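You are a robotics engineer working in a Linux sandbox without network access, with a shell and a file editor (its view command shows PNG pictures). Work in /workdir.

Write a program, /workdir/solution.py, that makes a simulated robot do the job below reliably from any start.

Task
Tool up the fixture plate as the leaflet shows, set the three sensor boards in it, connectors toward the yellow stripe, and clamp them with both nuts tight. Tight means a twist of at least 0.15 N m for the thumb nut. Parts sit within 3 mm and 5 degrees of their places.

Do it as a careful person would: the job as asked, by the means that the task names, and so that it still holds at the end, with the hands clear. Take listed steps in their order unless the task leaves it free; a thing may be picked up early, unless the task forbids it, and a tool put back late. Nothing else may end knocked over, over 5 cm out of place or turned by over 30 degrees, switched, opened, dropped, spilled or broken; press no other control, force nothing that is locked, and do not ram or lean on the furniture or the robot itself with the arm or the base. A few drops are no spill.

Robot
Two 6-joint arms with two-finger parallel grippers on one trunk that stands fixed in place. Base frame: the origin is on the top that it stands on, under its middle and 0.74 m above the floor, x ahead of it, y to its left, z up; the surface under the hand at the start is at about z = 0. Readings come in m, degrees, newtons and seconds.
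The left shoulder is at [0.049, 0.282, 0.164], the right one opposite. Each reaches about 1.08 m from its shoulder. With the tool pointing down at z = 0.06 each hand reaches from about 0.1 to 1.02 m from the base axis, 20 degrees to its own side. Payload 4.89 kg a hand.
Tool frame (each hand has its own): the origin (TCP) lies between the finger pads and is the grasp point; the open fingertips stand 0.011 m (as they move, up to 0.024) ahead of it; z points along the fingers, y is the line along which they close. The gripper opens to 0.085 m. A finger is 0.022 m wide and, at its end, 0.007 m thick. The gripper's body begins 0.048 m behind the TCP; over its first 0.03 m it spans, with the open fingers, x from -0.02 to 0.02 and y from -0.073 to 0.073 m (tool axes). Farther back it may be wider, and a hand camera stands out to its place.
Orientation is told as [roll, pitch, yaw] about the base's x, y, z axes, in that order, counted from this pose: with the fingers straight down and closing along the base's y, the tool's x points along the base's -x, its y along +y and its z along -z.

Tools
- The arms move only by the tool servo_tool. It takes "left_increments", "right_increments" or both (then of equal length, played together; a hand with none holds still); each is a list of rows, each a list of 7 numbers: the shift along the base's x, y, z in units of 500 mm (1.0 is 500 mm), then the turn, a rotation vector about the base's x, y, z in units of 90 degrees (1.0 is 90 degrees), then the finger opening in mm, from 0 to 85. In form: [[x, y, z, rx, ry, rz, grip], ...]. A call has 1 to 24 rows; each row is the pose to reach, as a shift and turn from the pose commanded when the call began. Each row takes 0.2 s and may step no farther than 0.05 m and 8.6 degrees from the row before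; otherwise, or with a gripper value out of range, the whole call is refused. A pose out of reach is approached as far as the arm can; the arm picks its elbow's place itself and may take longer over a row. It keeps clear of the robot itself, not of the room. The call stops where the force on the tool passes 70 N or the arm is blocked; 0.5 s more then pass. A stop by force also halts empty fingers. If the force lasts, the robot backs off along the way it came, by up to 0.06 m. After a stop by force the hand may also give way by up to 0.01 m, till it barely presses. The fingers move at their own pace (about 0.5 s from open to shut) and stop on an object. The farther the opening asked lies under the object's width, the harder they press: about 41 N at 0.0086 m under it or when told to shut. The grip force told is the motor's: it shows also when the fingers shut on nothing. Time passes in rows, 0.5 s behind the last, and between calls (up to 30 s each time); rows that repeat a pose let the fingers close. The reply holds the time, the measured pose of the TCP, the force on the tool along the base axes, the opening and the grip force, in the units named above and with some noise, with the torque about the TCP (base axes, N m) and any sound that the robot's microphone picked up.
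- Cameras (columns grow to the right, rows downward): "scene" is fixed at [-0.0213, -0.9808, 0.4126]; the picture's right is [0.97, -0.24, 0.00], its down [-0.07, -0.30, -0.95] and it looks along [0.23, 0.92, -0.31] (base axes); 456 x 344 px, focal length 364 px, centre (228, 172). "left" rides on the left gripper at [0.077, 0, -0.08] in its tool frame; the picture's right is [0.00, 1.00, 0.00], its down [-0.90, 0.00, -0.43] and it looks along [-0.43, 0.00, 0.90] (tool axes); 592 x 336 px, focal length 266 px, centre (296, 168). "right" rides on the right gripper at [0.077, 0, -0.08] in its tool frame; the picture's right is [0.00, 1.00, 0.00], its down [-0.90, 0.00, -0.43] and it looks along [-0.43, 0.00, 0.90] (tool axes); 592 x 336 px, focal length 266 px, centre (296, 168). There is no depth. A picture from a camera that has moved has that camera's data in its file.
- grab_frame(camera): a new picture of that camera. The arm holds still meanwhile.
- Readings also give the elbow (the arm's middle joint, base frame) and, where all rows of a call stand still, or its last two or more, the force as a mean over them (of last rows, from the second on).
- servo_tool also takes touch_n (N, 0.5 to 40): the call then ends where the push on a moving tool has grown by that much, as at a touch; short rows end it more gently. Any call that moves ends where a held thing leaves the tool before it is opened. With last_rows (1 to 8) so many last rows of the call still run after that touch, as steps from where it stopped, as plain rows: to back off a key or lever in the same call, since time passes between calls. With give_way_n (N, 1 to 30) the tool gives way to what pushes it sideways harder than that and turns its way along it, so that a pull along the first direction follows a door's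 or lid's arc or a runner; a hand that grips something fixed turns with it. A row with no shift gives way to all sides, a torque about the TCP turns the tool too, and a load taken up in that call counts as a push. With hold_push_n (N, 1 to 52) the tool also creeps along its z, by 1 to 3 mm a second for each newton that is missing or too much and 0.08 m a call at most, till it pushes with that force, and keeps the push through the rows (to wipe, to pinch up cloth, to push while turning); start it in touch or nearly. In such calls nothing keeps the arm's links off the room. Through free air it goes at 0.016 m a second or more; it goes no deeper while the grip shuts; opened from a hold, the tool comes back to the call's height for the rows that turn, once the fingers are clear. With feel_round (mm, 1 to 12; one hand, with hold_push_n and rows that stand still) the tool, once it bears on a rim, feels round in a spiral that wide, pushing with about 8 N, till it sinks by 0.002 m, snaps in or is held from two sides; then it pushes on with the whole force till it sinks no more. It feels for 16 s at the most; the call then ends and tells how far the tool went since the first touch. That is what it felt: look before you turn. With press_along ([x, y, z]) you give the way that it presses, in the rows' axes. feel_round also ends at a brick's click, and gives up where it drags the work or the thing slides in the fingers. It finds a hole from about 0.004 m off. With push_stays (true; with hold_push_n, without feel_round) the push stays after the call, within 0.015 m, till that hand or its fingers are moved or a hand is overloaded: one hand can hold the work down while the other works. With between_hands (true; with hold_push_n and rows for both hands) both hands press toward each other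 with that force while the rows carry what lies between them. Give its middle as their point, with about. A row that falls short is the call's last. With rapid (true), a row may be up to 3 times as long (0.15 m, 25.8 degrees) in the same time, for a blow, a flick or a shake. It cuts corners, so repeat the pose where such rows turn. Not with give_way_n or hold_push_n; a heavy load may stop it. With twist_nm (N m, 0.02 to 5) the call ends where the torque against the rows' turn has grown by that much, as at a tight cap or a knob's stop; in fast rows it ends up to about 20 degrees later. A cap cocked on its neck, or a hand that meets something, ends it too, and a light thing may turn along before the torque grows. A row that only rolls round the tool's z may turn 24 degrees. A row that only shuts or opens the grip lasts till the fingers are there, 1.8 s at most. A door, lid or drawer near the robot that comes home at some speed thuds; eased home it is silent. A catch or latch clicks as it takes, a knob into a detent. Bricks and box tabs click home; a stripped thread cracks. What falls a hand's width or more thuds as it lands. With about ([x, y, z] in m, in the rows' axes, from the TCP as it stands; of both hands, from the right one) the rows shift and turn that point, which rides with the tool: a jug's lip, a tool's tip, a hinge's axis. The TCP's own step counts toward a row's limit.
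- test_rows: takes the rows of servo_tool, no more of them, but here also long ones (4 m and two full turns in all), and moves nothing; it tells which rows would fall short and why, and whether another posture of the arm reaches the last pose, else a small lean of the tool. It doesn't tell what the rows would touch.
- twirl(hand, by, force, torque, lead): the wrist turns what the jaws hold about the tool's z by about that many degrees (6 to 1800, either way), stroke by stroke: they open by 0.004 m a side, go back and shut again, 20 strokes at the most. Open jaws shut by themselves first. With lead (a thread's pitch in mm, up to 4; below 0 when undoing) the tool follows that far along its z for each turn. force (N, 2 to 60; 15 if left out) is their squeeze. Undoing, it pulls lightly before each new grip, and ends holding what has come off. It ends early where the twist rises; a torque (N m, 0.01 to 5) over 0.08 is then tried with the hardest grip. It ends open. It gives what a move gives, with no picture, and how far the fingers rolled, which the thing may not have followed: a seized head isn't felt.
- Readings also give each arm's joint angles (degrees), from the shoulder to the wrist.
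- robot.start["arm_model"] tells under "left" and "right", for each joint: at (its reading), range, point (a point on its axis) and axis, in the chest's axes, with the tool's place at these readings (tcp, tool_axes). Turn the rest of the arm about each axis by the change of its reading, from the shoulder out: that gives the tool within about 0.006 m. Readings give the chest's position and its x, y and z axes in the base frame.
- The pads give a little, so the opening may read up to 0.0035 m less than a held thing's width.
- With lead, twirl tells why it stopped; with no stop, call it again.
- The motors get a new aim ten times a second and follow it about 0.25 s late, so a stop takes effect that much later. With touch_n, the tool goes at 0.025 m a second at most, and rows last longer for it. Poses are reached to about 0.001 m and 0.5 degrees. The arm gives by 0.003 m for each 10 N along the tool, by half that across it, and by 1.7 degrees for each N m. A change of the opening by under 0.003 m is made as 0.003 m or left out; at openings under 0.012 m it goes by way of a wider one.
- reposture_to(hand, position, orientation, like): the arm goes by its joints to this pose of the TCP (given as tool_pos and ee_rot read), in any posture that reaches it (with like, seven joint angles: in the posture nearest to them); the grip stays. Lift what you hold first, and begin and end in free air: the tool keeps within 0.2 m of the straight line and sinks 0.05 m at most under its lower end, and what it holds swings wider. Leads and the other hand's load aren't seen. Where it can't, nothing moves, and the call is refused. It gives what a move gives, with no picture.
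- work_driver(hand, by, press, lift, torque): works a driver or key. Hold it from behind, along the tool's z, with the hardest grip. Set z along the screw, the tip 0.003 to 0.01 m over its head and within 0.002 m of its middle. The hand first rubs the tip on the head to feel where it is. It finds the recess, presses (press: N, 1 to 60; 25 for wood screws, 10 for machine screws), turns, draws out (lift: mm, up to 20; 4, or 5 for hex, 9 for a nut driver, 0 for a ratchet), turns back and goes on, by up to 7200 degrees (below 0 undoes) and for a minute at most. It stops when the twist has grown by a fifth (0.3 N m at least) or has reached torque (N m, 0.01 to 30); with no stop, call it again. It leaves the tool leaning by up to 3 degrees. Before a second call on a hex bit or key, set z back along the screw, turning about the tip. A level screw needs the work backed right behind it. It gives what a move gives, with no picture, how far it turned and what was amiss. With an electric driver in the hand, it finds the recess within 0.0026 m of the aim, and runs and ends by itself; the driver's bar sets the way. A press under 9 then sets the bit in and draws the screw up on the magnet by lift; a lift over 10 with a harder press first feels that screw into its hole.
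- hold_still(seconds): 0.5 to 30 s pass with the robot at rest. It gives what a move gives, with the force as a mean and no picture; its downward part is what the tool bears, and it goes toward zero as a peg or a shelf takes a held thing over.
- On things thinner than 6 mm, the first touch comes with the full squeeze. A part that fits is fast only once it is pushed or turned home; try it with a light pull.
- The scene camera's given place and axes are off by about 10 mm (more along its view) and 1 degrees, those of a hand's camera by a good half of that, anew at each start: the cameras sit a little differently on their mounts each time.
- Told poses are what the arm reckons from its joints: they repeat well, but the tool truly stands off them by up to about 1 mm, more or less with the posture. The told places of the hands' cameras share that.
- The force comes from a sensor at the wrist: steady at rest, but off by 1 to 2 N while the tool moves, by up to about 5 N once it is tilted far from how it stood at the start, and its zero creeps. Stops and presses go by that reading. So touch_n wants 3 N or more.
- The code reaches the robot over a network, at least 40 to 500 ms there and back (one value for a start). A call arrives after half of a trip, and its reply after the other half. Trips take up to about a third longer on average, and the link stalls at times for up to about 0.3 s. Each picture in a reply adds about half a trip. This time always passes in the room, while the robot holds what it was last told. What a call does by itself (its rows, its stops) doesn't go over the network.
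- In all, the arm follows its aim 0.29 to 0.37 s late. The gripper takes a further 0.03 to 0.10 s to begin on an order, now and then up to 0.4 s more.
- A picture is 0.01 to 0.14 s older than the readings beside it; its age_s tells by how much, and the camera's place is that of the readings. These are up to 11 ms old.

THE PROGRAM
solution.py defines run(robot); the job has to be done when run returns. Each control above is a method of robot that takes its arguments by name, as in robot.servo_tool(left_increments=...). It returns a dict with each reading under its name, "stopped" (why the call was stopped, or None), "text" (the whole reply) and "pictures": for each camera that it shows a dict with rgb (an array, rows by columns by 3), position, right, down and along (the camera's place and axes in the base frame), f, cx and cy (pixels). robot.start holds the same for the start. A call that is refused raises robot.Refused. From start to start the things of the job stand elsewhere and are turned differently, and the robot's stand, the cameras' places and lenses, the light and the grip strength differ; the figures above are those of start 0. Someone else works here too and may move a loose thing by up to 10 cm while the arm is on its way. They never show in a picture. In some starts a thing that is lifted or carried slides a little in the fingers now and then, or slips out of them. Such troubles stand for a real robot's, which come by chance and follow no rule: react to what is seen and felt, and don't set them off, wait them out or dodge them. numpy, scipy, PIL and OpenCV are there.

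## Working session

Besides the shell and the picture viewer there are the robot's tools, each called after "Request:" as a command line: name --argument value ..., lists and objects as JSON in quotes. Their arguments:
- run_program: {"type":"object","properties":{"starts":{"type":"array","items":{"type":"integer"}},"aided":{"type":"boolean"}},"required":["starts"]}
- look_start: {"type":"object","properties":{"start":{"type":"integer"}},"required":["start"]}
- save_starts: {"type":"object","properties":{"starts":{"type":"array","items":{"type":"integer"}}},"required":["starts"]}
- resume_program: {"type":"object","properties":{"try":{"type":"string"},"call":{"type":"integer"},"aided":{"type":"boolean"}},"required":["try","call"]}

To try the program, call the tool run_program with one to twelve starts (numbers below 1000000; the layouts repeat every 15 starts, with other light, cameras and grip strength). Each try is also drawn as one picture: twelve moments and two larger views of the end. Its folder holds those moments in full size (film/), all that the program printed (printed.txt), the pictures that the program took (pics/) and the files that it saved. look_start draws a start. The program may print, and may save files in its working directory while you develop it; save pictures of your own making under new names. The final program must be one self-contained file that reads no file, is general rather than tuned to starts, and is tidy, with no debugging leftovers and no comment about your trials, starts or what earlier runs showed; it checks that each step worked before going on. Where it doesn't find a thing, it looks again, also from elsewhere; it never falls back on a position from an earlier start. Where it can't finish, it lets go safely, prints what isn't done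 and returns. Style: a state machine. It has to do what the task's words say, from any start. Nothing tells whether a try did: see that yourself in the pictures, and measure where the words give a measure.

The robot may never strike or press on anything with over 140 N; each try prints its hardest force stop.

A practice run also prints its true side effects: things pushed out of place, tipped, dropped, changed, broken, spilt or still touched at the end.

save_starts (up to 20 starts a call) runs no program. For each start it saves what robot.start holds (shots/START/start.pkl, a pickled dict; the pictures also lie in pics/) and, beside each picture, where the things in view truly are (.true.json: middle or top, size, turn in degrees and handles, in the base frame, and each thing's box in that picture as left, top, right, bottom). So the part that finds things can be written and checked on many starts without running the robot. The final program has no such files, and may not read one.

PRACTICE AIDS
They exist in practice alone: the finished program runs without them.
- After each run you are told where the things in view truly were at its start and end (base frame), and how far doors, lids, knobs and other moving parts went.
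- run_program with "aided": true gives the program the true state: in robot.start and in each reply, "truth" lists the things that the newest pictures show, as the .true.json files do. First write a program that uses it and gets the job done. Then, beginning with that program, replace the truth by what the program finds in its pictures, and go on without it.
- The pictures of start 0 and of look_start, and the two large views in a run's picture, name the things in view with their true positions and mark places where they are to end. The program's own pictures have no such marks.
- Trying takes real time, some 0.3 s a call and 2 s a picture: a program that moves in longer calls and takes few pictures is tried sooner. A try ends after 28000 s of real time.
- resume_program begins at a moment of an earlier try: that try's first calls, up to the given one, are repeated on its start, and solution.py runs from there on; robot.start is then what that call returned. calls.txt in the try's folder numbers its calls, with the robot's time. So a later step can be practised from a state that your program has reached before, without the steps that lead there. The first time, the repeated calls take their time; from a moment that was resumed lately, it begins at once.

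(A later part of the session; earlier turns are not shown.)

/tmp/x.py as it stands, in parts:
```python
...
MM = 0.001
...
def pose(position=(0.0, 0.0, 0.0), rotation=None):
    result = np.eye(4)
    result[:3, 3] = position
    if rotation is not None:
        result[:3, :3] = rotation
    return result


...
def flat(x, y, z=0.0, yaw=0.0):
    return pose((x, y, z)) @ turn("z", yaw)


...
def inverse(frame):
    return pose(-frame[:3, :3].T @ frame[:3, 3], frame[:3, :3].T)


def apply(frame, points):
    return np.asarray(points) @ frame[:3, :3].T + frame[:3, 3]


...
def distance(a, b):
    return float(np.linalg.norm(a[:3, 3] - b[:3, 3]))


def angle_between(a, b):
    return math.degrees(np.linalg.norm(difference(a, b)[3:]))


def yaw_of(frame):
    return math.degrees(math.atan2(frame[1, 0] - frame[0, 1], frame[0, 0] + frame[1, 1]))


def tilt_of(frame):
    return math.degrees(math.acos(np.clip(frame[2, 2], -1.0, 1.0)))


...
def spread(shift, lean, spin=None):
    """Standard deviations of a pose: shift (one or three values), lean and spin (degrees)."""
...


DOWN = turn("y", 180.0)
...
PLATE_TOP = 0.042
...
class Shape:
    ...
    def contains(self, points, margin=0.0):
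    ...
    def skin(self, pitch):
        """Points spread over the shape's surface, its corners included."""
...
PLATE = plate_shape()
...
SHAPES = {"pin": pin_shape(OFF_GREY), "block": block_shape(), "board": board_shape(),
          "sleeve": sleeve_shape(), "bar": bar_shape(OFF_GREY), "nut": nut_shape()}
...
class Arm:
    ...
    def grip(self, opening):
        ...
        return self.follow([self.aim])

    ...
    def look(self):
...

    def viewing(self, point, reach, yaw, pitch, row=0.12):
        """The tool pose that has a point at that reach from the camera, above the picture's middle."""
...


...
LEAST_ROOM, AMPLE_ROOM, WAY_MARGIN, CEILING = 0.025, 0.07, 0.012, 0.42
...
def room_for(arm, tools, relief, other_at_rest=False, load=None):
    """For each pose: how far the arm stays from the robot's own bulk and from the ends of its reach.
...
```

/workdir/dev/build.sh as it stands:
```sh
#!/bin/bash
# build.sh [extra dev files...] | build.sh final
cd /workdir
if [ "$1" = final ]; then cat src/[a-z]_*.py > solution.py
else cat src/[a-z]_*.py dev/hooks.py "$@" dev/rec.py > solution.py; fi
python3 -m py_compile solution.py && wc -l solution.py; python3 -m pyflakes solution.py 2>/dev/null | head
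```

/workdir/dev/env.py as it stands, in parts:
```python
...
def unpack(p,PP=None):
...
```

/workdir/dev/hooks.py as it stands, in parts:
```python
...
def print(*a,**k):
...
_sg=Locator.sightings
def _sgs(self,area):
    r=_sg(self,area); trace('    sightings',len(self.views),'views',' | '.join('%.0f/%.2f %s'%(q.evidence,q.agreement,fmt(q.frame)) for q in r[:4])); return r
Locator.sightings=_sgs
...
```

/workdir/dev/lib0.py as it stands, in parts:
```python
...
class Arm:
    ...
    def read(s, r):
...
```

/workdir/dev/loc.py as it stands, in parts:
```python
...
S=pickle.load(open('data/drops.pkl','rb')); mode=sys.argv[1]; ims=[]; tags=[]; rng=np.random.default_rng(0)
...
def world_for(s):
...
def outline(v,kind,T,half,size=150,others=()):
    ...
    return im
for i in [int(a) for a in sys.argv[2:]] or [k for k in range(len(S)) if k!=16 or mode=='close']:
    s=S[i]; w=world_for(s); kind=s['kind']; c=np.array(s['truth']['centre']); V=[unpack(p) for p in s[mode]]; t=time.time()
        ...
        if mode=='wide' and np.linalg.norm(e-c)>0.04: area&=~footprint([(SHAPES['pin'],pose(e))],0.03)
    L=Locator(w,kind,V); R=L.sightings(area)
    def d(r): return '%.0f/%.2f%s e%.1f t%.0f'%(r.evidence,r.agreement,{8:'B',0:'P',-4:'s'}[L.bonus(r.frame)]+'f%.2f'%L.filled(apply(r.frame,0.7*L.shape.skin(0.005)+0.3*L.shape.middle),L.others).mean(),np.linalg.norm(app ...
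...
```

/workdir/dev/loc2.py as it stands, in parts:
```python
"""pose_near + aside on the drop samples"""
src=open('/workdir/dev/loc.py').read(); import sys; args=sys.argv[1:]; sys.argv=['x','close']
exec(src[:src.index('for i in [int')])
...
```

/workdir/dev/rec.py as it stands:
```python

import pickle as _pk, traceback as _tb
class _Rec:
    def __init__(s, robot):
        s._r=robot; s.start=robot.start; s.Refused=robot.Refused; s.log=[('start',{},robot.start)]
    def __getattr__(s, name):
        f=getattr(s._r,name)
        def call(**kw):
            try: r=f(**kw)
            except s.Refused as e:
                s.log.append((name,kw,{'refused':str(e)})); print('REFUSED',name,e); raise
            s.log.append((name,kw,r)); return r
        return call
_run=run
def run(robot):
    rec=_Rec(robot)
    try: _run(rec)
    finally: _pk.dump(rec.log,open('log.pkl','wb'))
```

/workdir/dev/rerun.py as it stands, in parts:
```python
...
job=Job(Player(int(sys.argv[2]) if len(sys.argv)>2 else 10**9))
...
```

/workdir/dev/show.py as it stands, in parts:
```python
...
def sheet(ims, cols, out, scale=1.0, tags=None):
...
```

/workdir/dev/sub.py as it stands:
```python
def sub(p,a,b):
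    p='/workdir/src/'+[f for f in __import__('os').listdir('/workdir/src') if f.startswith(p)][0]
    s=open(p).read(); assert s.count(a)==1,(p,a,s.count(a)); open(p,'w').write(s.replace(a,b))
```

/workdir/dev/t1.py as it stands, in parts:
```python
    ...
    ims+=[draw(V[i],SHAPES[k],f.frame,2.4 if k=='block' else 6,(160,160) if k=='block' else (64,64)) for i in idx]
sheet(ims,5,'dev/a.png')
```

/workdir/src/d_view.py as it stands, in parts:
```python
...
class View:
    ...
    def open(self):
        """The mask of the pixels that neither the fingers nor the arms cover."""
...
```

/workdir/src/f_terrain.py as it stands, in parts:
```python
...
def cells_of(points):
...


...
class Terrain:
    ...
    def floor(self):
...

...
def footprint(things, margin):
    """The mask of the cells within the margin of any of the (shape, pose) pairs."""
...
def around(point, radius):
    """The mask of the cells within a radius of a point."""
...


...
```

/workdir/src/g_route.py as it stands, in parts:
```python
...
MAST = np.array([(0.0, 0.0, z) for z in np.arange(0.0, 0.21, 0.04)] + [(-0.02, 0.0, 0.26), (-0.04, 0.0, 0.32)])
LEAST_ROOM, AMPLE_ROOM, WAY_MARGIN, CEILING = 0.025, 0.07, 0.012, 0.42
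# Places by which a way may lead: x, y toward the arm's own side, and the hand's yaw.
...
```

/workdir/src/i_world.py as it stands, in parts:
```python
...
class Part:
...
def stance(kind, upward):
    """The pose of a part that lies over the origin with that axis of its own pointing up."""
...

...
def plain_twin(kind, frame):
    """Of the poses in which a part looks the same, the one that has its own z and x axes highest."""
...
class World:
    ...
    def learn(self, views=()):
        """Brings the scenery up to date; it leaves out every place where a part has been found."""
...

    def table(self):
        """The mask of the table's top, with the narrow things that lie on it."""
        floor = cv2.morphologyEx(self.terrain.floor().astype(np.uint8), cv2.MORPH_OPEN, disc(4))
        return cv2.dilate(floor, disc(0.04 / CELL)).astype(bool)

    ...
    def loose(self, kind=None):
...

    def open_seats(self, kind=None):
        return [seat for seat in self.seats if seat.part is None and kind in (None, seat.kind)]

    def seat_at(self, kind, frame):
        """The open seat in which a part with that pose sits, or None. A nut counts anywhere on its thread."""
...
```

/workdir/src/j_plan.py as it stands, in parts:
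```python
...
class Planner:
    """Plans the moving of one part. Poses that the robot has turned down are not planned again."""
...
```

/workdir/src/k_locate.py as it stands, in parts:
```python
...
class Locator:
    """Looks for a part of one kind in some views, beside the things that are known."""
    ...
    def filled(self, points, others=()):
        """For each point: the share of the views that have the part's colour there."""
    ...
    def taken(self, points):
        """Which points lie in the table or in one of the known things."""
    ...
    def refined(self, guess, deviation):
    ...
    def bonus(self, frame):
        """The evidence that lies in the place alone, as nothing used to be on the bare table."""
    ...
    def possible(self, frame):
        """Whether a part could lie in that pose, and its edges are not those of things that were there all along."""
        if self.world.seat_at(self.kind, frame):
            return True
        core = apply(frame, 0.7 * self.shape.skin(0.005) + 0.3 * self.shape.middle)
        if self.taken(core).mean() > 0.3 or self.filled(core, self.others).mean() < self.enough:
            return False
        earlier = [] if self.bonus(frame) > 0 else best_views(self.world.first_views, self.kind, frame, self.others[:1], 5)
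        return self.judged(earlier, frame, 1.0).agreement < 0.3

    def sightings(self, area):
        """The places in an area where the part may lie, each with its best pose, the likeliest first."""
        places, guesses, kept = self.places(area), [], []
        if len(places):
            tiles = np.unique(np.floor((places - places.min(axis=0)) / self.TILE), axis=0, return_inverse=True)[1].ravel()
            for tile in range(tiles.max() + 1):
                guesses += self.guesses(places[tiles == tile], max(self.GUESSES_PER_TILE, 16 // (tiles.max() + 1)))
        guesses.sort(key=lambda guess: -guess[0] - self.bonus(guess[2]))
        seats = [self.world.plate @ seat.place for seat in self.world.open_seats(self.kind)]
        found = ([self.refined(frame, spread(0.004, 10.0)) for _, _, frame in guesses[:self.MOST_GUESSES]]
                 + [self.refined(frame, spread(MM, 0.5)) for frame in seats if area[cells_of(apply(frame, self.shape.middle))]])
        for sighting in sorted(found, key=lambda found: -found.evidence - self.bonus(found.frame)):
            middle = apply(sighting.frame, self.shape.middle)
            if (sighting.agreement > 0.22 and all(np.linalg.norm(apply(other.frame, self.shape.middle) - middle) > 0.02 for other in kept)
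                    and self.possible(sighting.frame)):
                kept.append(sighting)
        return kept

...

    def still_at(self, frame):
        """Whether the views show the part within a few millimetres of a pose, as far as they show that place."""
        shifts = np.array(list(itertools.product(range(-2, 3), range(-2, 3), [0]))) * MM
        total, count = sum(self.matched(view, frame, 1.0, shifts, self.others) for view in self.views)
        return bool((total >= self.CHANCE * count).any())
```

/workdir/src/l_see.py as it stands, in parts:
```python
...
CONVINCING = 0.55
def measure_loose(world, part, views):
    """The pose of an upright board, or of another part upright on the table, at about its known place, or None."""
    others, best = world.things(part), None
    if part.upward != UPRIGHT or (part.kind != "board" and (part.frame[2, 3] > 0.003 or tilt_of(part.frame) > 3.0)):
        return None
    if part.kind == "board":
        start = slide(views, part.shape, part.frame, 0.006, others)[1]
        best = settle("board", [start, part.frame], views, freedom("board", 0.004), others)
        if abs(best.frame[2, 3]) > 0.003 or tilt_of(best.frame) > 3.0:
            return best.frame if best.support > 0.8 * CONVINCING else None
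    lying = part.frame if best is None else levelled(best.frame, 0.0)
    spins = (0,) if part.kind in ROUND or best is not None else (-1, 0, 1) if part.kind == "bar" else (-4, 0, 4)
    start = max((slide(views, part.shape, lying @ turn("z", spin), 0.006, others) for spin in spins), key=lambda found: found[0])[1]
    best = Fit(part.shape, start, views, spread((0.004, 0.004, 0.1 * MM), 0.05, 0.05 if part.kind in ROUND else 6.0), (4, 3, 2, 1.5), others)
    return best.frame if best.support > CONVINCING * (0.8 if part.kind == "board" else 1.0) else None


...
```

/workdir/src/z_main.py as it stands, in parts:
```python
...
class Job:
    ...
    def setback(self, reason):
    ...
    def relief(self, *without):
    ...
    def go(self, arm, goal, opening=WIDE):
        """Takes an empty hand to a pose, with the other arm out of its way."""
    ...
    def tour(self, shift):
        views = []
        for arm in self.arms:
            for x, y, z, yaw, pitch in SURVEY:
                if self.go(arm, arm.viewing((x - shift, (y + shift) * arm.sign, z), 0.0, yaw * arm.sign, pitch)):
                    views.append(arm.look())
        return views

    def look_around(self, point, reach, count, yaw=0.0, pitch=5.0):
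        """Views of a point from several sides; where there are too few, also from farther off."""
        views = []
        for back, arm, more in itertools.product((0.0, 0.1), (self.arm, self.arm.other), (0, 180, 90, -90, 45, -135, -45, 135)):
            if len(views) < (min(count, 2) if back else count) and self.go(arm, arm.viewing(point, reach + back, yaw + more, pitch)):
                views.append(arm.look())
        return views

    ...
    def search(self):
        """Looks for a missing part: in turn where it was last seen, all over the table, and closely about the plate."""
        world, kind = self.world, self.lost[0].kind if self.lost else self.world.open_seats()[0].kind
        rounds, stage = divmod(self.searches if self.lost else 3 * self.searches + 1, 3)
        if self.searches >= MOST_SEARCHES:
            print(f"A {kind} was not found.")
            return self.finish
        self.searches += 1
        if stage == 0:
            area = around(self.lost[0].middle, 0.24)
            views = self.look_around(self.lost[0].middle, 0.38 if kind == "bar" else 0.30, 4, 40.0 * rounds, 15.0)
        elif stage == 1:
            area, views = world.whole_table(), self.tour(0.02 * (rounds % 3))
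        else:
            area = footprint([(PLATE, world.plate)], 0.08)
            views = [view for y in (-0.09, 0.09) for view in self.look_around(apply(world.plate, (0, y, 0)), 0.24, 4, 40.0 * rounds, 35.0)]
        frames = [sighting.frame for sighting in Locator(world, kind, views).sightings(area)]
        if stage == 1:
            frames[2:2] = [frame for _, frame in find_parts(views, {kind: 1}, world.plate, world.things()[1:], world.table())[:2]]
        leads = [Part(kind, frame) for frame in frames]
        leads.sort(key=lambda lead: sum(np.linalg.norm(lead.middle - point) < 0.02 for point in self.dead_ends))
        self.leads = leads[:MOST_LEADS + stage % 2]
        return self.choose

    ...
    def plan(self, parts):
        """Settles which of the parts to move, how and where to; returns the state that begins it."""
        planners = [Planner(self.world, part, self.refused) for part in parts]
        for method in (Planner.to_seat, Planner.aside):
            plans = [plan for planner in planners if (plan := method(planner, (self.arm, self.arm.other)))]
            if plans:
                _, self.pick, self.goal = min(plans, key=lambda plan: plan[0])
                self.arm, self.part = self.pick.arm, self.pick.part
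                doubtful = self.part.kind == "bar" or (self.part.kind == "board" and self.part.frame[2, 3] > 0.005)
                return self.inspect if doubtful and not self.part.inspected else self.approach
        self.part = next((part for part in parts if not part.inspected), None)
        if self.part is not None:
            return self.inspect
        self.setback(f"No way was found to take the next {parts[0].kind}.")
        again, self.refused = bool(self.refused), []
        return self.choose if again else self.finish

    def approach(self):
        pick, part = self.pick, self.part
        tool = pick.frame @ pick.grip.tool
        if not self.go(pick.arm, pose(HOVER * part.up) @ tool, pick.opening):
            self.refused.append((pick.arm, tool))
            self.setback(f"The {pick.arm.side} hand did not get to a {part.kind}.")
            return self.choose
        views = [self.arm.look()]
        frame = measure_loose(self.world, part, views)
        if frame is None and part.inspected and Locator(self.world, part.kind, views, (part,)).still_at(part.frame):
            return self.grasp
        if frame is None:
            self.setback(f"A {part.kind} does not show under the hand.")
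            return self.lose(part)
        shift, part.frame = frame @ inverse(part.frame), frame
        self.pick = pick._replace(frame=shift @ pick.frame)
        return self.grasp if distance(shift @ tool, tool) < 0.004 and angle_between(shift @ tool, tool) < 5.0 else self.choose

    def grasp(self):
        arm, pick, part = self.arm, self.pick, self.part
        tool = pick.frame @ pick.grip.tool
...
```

```bash
cd /workdir && python3 - <<'E'
exec(open('/workdir/dev/sub.py').read())
s=open('src/k_locate.py').read()
a=s.index('    def sightings(self, area):'); b=s.index('    def still_at(')
s=s[:a]+'''    def sightings(self, area, most, apart=0.02):
        """The likeliest poses of the part in an area, which lie that far apart at least."""
        places, guesses, kept = self.places(area), [], []
        if len(places):
            tiles = np.unique(np.floor((places - places.min(axis=0)) / self.TILE), axis=0, return_inverse=True)[1].ravel()
            for tile in range(tiles.max() + 1):
                guesses += self.guesses(places[tiles == tile], max(self.GUESSES_PER_TILE, 16 // (tiles.max() + 1)))
        guesses.sort(key=lambda guess: -guess[0] - self.bonus(guess[2]))
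        seats = [self.world.plate @ seat.place for seat in self.world.open_seats(self.kind)]
        found = ([self.refined(frame, spread(0.004, 10.0)) for _, _, frame in guesses[:self.MOST_GUESSES]]
                 + [self.refined(frame, spread(MM, 0.5)) for frame in seats if area[cells_of(apply(frame, self.shape.middle))]])
        for sighting in sorted(found, key=lambda found: -found.evidence - self.bonus(found.frame)):
            middle = apply(sighting.frame, self.shape.middle)
            alone = all(np.linalg.norm(apply(other.frame, self.shape.middle) - middle) >= apart for other in kept)
            if len(kept) < most and sighting.agreement > 0.22 and alone and self.possible(sighting.frame):
                kept.append(sighting)
        return kept

    def resting(self, frame):
        """The sighting near a pose that has the part lie level on the table or the plate, unless it is in a seat."""
        part = Part(self.kind, plain_twin(self.kind, frame))
        if self.world.seat_at(self.kind, part.frame):
            return self.refined(frame, spread(0.1 * MM, 0.05))
        lying = stance(self.kind, part.upward)
        level = flat(*part.middle[:2], PLATE_TOP * part.on_plate, yaw_of(part.frame @ inverse(lying))) @ lying
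        return self.refined(level, spread((0.002, 0.002, 0.1 * MM), 0.05, 5.0))

    def pose_near(self, point):
        """The pose of the part near a point, or None. Poses at rest are preferred."""
        found = self.sightings(around(point, 0.022), 5, 0.0)
        ranked = [(0.75, sighting) for sighting in found] + [(1.0, self.resting(sighting.frame)) for sighting in found]
        if not found or max(sighting.agreement for sighting in found) < (0.29 if self.kind in ("pin", "nut") else 0.5):
            return None
        return plain_twin(self.kind, max(ranked, key=lambda pair: pair[0] * pair[1].evidence * abs(pair[1].agreement))[1].frame)

'''+s[b:]
open('src/k_locate.py','w').write(s)
sub('z_','Locator(world, kind, views).sightings(area)]','Locator(world, kind, views).sightings(area, 8)]')
sub('z_','''        views = []
        for back, arm, more in itertools.product((0.0, 0.1), (self.arm, self.arm.other), (0, 180, 90, -90, 45, -135, -45, 135)):
            if len(views) < (min(count, 2) if back else count) and self.go(arm, arm.viewing(point, reach + back, yaw + more, pitch)):
                views.append(arm.look())
        return views
''','''        views, ways = [], ((0.0, pitch), (0.1, pitch), (0.08, -20.0), (0.12, 55.0))
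        for (back, lean), arm, more in itertools.product(ways, (self.arm, self.arm.other), (0, 180, 90, -90, 45, -135, -45, 135)):
            if len(views) < (min(count, 3) if back else count) and self.go(arm, arm.viewing(point, reach + back, yaw + more, lean)):
                views.append(arm.look())
        return views
''')
sub('z_','"""Views of a point from several sides; where there are too few, also from farther off."""','"""Views of a point from several sides; where there are too few, also from farther off and aslant."""')
E
sed -i 's/R=L.sightings(area)/R=L.sightings(area,8)/' dev/loc.py; sed -i 's/def _sgs(self,area):/def _sgs(self,area,*a):/; s/r=_sg(self,area);/r=_sg(self,area,*a);/' dev/hooks.py
(python3 dev/loc2.py $(seq 0 12) > /tmp/a.txt 2>&1 &  python3 dev/loc2.py $(seq 13 24) > /tmp/b.txt 2>&1; wait); cat /tmp/a.txt /tmp/b.txt
```

```text
0 pin t90 3s e [0.0505 0.7695 0.0117] tilt 90 (1, 0, 0) plate  0s left w14 o20 lean29 c114+5 ->  (0, 0, 1)
1 nut t3 3s e [0.0744 0.6434 0.0071] tilt 0 (0, 0, 1) plate  1s left w25 o35 lean0 c9+4 ->  (0, 0, 1)
2 nut t180 3s e [ 0.3682  0.3672 -0.0313] tilt 180 (0, 0, -1) plate  1s left w25 o35 lean45 c86+4 ->  (1, 0, 0)
3 sleeve t0 2s e [-0.4707  0.298  -0.9634] tilt 0 (0, 0, 1) plate  1s left w18 o27 lean0 c5+4 ->  (0, 0, 1)
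4 block t180 6s e [-0.144   0.4951 -0.4499] tilt 180 (0, 0, -1)   1s left w26 o36 lean0 c14+3 ->  (0, 0, -1)
5 block t0 7s e [-0.1707 -0.2809 -0.6156] tilt 0 (0, 0, 1) plate  1s left w60 o69 lean0 c40+2 ->  (0, 0, 1)
6 block t0 4s e [-0.3305  0.079  -0.4525] tilt 0 (0, 0, 1)  meas 1s left w60 o69 lean14 c12+3 ->  (0, 0, 1)
7 board t9 5s e [ 0.2517 -0.6342 -4.9082] tilt 9 (0, 0, 1) plate meas 1s left w32 o42 lean9 c12+3 ->  (0, 0, 1)
8 board t12 6s e [ 0.2486  0.8908 -3.5601] tilt 12 (0, 0, 1) plate meas 1s left w8 o18 lean26 c94+5 ->  (0, 0, 1)
9 board t164 6s e [-0.0235  0.2453  0.1831] tilt 165 (0, 0, -1) plate  0s NO PLAN
10 nut t58 3s e [-0.0453 -0.0089 -0.6023] tilt 58 (0.848, 0, 0.53) plate  0s left w25 o35 lean28 c31+7 ->  (0, 0, 1)
11 sleeve t0 1s e [-0.1002  0.0354 -1.5203] tilt 0 (0, 0, 1) plate  1s left w18 o27 lean0 c5+3 ->  (0, 0, 1)
12 sleeve t0 1s e [ 0.4662 -0.5464 -0.9869] tilt 0 (0, 0, 1)  meas 1s left w18 o27 lean0 c5+0 ->  (0, 0, 1)
13 sleeve t0 1s e [ 0.6679  0.0358 -0.3022] tilt 0 (0, 0, 1) plate  0s left w18 o27 lean0 c0+0 -> SEAT (0, 0, 1)
14 nut t90 3s e [-0.5603  1.4244  0.7514] tilt 87 (1, 0, 0) plate  0s NO PLAN
15 nut t90 3s e [-0.1351 -0.1089 -0.4172] tilt 90 (1, 0, 0) plate  0s NO PLAN
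16 bar t180 6s e [-0.3217 -0.3484 -0.462 ] tilt 180 (0, 0, -1)   1s left w22 o32 lean0 c4+4 ->  (0, 0, -1)
17 nut t95 3s e [-0.2343 -0.2725 -0.0373] tilt 94 (1, 0, 0) plate  0s left w25 o35 lean63 c137+4 ->  (0, 0, 1)
18 nut t58 2s e [ 0.2244 -0.4166 -0.5758] tilt 58 (0.848, 0, 0.53)   0s left w25 o35 lean28 c36+2 ->  (0, 0, 1)
19 pin t90 3s e [-0.0906  0.5708 -0.0131] tilt 90 (1, 0, 0) plate  0s left w14 o24 lean59 c73+4 ->  (0, 0, 1)
20 pin t90 2s e [ 5.1078 -2.0956 -3.175 ] tilt 2 (0, 0, 1) plate  0s left w14 o20 lean1 c69+2 -> SEAT (0, 0, 1)
21 block t0 6s e [ 0.1153  0.1651 -0.7543] tilt 0 (0, 0, 1) plate  1s left w60 o69 lean0 c35+4 ->  (0, 0, 1)
22 nut t3 3s e [-0.8986 -0.6896 -0.0446] tilt 0 (0, 0, 1) plate  1s left w25 o35 lean0 c30+2 ->  (0, 0, 1)
23 board t0 5s e [-0.3853  0.1062  0.2675] tilt 0 (0, 0, 1) plate meas 1s left w32 o42 lean0 c30+6 ->  (0, 0, 1)
24 block t0 4s e [ 0.0931 -0.6623 -0.555 ] tilt 0 (0, 0, 1)  meas 1s left w26 o36 lean0 c4+3 ->  (0, 0, 1)
```

```bash
cd /workdir && cat > /tmp/r.py <<'E'
src=open('/workdir/dev/loc.py').read(); import sys; sys.argv=['x','close']
exec(src[:src.index('for i in [int')])
for i in (20,0,19,14,15,17,9,4):
    s=S[i]; w=world_for(s); kind=s['kind']; c=np.array(s['truth']['centre']); V=[unpack(p) for p in s['close']]
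    L=Locator(w,kind,V); R=L.sightings(around(c,0.022),5,0.0)
    print(i,kind,c,' | '.join('%.0f/%.2f t%.0f e%.1f r%.0f/%.2f'%(r.evidence,r.agreement,tilt_of(r.frame),np.linalg.norm(apply(r.frame,SHAPES[kind].middle)-c)*1000,*L.resting(r.frame)[:2]) for r in R))
    for v in V[:5]: ims.append(outline(v,kind,R[0].frame,0.06 if kind=='board' else 0.045,220)); tags.append(i)
    ims+=[ims[-1]*0]*(5-len(V[:5])); tags+=[0]*(5-len(V[:5]))
sheet(ims,5,'dev/a.png',1.0,tags)
E
python3 /tmp/r.py
```

```text
20 pin [ 0.309 -0.081  0.049] 11/0.42 t89 e0.5 r10/0.39 | 8/0.32 t179 e8.3 r8/0.32 | 10/0.51 t2 e6.4 r8/0.44 | 4/0.28 t91 e9.3 r3/0.26 | 3/0.26 t95 e8.0 r5/0.29
0 pin [ 0.261 -0.09   0.049] 15/0.46 t85 e1.0 r14/0.46 | 8/0.44 t3 e5.2 r6/0.37 | 7/0.31 t94 e3.7 r7/0.32 | 6/0.29 t177 e8.3 r5/0.28
19 pin [ 0.221 -0.181  0.049] 19/0.54 t84 e0.8 r19/0.53 | 9/0.35 t177 e6.3 r10/0.34 | 7/0.33 t91 e10.5 r7/0.34 | 4/0.26 t81 e7.2 r2/0.23 | 3/0.24 t92 e3.2 r3/0.25
14 nut [ 0.28  -0.181  0.055] 7/0.32 t87 e1.7 r6/0.29 | 4/0.27 t87 e5.3 r4/0.26 | 3/0.26 t8 e10.8 r3/0.27 | 2/0.23 t60 e4.5 r2/0.23 | 2/0.23 t66 e12.0 r-2/0.16
15 nut [ 0.301 -0.095  0.055] 11/0.39 t91 e0.8 r12/0.39 | 9/0.33 t90 e4.3 r9/0.33 | 5/0.28 t89 e6.3 r5/0.26 | 5/0.26 t174 e8.9 r-1/0.17 | 4/0.27 t85 e6.3 r-0/0.19
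17 nut [0.278 0.179 0.072] 14/0.50 t94 e0.4 r-2/0.13 | 5/0.30 t91 e7.8 r-3/0.09 | 5/0.30 t57 e4.6 r-0/0.14 | 5/0.29 t53 e9.9 r-0/0.18 | 4/0.30 t50 e4.1 r-3/0.06
9 board [ 0.301 -0.168  0.057] 57/0.78 t165 e0.3 r20/0.45 | 57/0.78 t165 e0.3 r20/0.45 | 44/0.47 t15 e11.2 r-3/0.18 | 42/0.44 t15 e11.2 r-4/0.17 | 25/0.43 t169 e25.3 r18/0.37
4 block [0.179 0.067 0.011] 62/0.83 t178 e0.7 r64/0.83 | 51/0.66 t7 e1.7 r54/0.66 | 41/0.64 t178 e0.7 r44/0.65 | 28/0.45 t2 e0.8 r31/0.47 | 28/0.56 t88 e3.1 r26/0.51
```

View /workdir/dev/a.png

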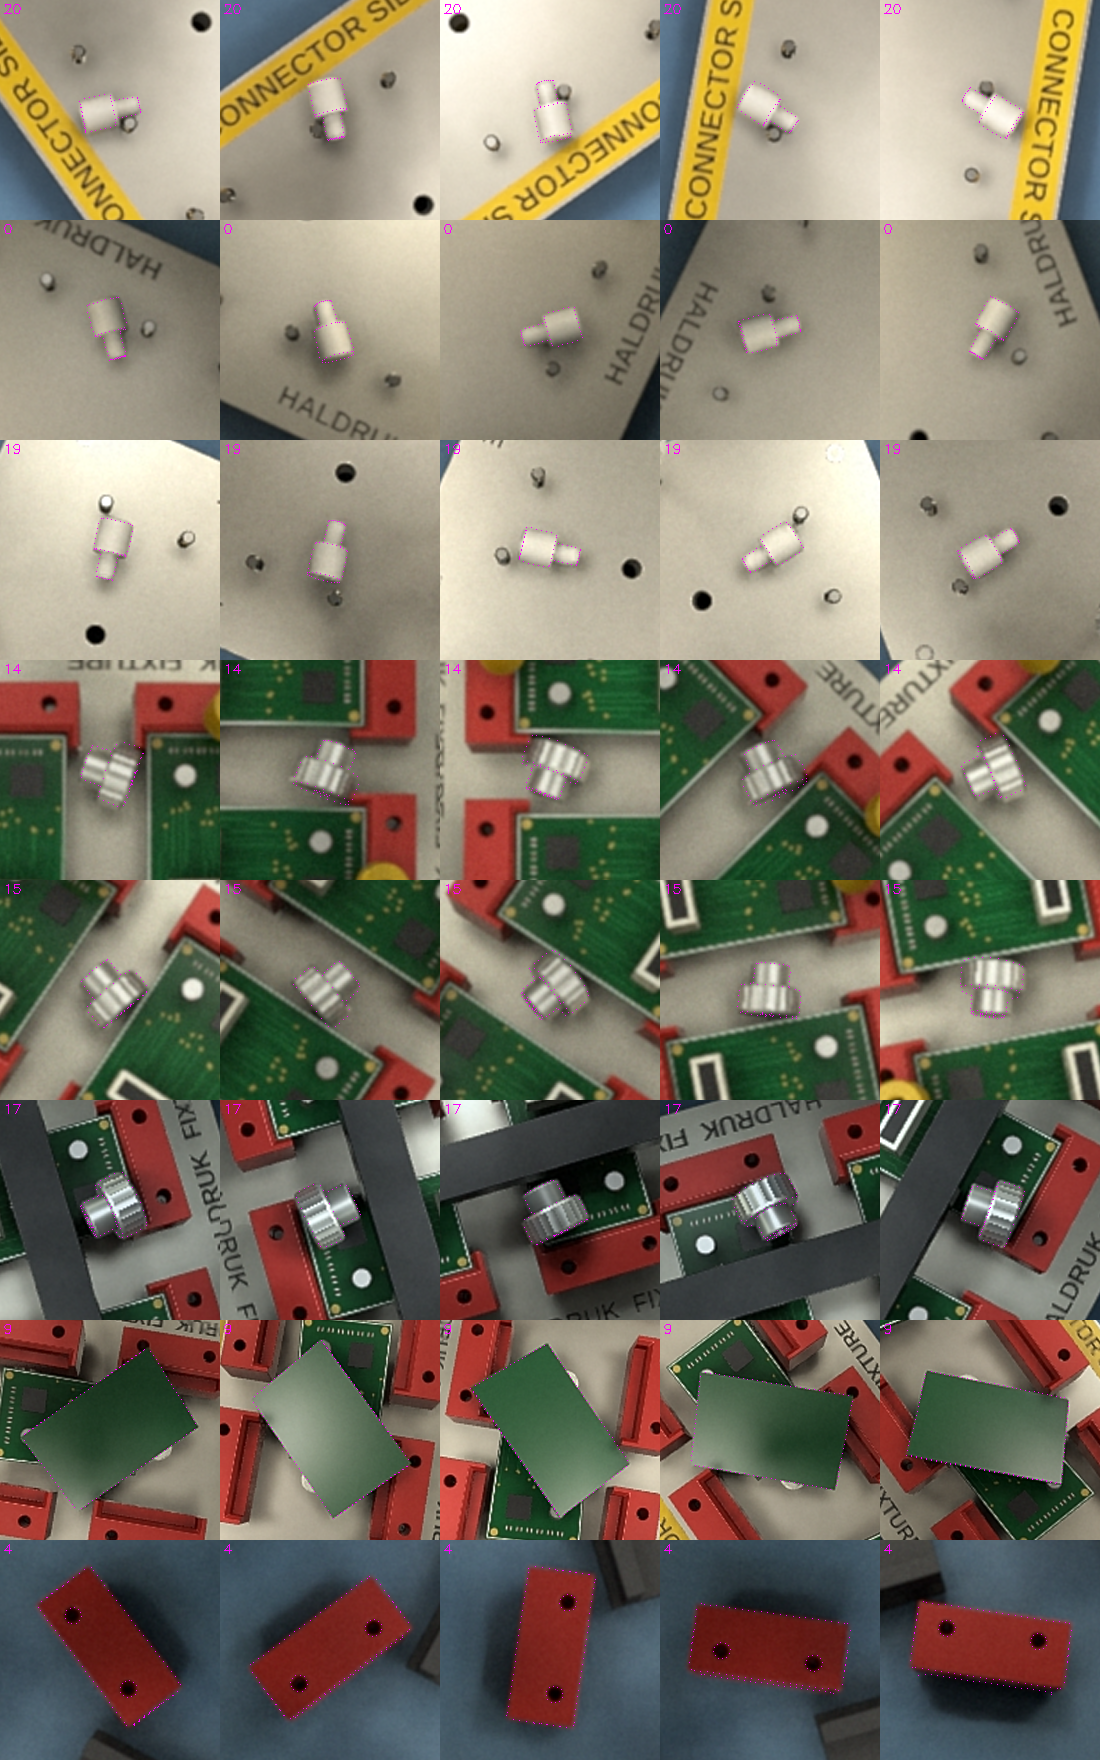

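```bash
cd /workdir && python3 - <<'E'
exec(open('/workdir/dev/sub.py').read())
sub('k_','''        if self.taken(core).mean() > 0.3 or self.filled(core, self.others).mean() < self.enough:
            return False
''','''        sunk = PLATE.contains(apply(inverse(self.world.plate), core), -0.0032).any() or core[:, 2].min() < -0.002
        if sunk or self.taken(core).mean() > 0.3 or self.filled(core, self.others).mean() < self.enough:
            return False
''')
sub('k_','[(0.75, sighting) for sighting in found]','[(0.8, sighting) for sighting in found]')
sub('k_','pair[0] * pair[1].evidence * abs(pair[1].agreement))','pair[0] * pair[1].evidence * abs(pair[1].agreement) ** 0.5)')
sub('l_','''    return best.frame if best.support > CONVINCING * (0.8 if part.kind == "board" else 1.0) else None
''','''    if best.support < CONVINCING * (0.8 if part.kind == "board" else 1.0):
        return None
    if part.kind == "bar" and len(views) == 1:
        return best.frame @ pose((0.0, (inverse(best.frame) @ part.frame)[1, 3], 0.0))
    return best.frame
''')
sub('l_','''    """The pose of an upright board, or of another part upright on the table, at about its known place, or None."""''','''    """The pose of an upright board, or of another part upright on the table, at about its known place, or None.

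    A single view is not trusted to tell where along its length the bar lies.
    """''')
sub('z_','''        self.pick = pick._replace(frame=shift @ pick.frame)
''','''        self.pick = pick._replace(frame=shift @ pick.frame)
        if part.kind == "bar" and (distance(shift @ tool, tool) > 0.002 or angle_between(shift @ tool, tool) > 1.0):
            self.setback("The bar has been moved.")
            return self.inspect
''')
E
cat > /tmp/r.py <<'E'
import sys; sys.argv=['x','025_start32','322']
exec(open('/workdir/dev/rerun.py').read())
w=job.world; part=w.loose('sleeve')[0]; print=_print
for (back,lean) in ((0.0, 0), (0.1, 0), (0.08, -20.0), (0.12, 55.0),(0.12,25),(0.15,40)):
    for arm in job.arms:
        print(back,lean,arm.side,[int(1000*room_for(arm,[arm.viewing(part.middle,0.24+back,yaw,lean)],job.relief(),True)[0]) for yaw in (0, 180, 90, -90, 45, -135, -45, 135)])
E
python3 /tmp/r.py | tail -12; python3 dev/loc2.py 20 0 19 7 8 11 3
```

```text
0.0 0 left [0, 0, 0, 0, 0, 0, 0, 0]
0.0 0 right [0, 0, 0, 0, 0, 0, 0, 0]
0.1 0 left [-3, 4, -17, 15, -15, 14, 8, -8]
0.1 0 right [0, 0, 0, 0, 0, 0, 0, 0]
0.08 -20.0 left [0, 59, 0, 86, 0, 131, 18, 0]
0.08 -20.0 right [0, 95, -11, 64, 0, 96, 11, 55]
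0.12 55.0 left [0, 0, 100, 0, 190, 0, 0, 0]
0.12 55.0 right [111, 0, 77, 0, 94, 0, 122, 0]
0.12 25 left [39, 14, 78, 0, 117, 0, 0, 32]
0.12 25 right [101, 0, 73, 26, 88, 0, 70, 39]
0.15 40 left [0, 28, 125, 0, 167, 0, 0, 62]
0.15 40 right [108, 36, 73, 70, 91, 30, 118, 59]
20 pin t90 2s e [ 0.4845 -0.1699  0.0053] tilt 90 (1, 0, 0) plate  0s left w14 o20 lean45 c91+6 ->  (0, 0, 1)
0 pin t90 2s e [0.0505 0.7695 0.0117] tilt 90 (1, 0, 0) plate  0s left w14 o20 lean29 c114+5 ->  (0, 0, 1)
19 pin t90 3s e [-0.0966  0.5771 -0.0173] tilt 90 (1, 0, 0) plate  0s left w14 o24 lean59 c73+4 ->  (0, 0, 1)
7 board t9 5s e [ 0.1693 -0.0258 -5.1278] tilt 9 (0, 0, 1) plate meas 1s left w32 o42 lean24 c24+3 ->  (0, 0, 1)
8 board t12 5s e [ 0.216  -0.2388 -3.2078] tilt 12 (0, 0, 1) plate meas 1s left w11 o17 lean11 c78+5 ->  (0, 0, 1)
11 sleeve t0 1s e [-0.1002  0.0354 -1.5203] tilt 0 (0, 0, 1) plate  1s left w18 o27 lean0 c5+3 ->  (0, 0, 1)
3 sleeve t0 1s e [-0.4707  0.298  -0.9634] tilt 0 (0, 0, 1) plate  1s left w18 o27 lean0 c5+4 ->  (0, 0, 1)
```

```bash
cd /workdir && python3 - <<'E'
exec(open('/workdir/dev/sub.py').read())
sub('z_','''        planners = [Planner(self.world, part, self.refused) for part in parts]
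        for method in (Planner.to_seat, Planner.aside):
            plans = [plan for planner in planners if (plan := method(planner, (self.arm, self.arm.other)))]
            if plans:
                _, self.pick, self.goal = min(plans, key=lambda plan: plan[0])
                self.arm, self.part = self.pick.arm, self.pick.part
                doubtful = self.part.kind == "bar" or (self.part.kind == "board" and self.part.frame[2, 3] > 0.005)
                return self.inspect if doubtful and not self.part.inspected else self.approach
        self.part = next((part for part in parts if not part.inspected), None)
        if self.part is not None:
            return self.inspect
        self.setback(f"No way was found to take the next {parts[0].kind}.")
        again, self.refused = bool(self.refused), []
        return self.choose if again else self.finish
''','''        world, arms = self.world, (self.arm, self.arm.other)
        unseen = [part for part in parts if not part.inspected]
        in_the_way = [] if unseen else world.neighbours(parts)
        for method, movable in ((Planner.to_seat, parts), (Planner.aside, parts), (Planner.aside, in_the_way)):
            plans = [plan for part in movable if (plan := method(Planner(world, part, self.refused), arms))]
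            if plans:
                _, self.pick, self.goal = min(plans, key=lambda plan: plan[0])
                self.arm, self.part = self.pick.arm, self.pick.part
                doubtful = self.part.kind == "bar" or (self.part.kind == "board" and self.part.frame[2, 3] > 0.005)
                return self.inspect if doubtful and not self.part.inspected else self.approach
        if unseen:
            self.part = unseen[0]
            return self.inspect
        self.setback(f"No way was found to take the next {parts[0].kind}.")
        again, self.refused = world.venture(parts, arms) or bool(self.refused), []
        return self.choose if again else self.finish
''')
sub('i_','''    def table(self):
''','''    def venture(self, parts, arms):
        """Takes the space that an arm's own foot hides beside the parts to be free; returns whether there was any."""
        feet = [apply(arm.kinematics.mirror, arm.kinematics.base) for arm in arms]
        hidden = np.any([around(foot, 0.17) & ~around(foot, FOOT_RADIUS) for foot in feet], axis=0)
        hidden &= np.any([around(part.middle, 0.09) for part in parts], axis=0) & ~self.explained
        self.explained |= hidden
        self.learn()
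        return hidden.any()

    def table(self):
''')
sub('i_','''    def open_seats(self, kind=None):
''','''    def neighbours(self, parts):
        """The other loose parts that lie close to any of these."""
        near = footprint([(part.shape, part.frame) for part in parts], 0.035)
        return [part for part in self.loose() if part not in parts and near[cells_of(apply(part.frame, part.shape.skin(0.008)))].any()]

    def open_seats(self, kind=None):
''')
sub('g_','''LEAST_ROOM, AMPLE_ROOM''','''FOOT_RADIUS = 0.078
LEAST_ROOM, AMPLE_ROOM''')
E
cat > /tmp/r.py <<'E'
import sys; sys.argv=['x','025_start32','322']
exec(open('/workdir/dev/rerun.py').read())
w=job.world; part=w.loose('sleeve')[0]; print=_print
part.inspected=True
print(job.plan([part]), job.plan([part]))
p=job.pick; print(p.arm.side,tilt_of(p.frame@p.grip.tool@DOWN),p.cost,p.opening)
E
python3 /tmp/r.py | tail -4; python3 dev/lint.py | grep -v "unused local"; dev/build.sh
```

```text
end
No way was found to take the next sleeve.
<bound method Job.choose of <__main__.Job object at 0x7ffab09cdfd0>> <bound method Job.approach of <__main__.Job object at 0x7ffab09cdfd0>>
left 30.001107092885235 65.24471710874052 0.027999999999999997
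unused globals ['wrap']
unused attrs {'force', 'torque', 'squeeze', 'deviation'}
unknown attrs {'__dict__', 'way_out', 'width', 'cost', '_replace'}
long lines Counter({120: 37, 130: 23, 140: 3}) 2331
2422 solution.py
```

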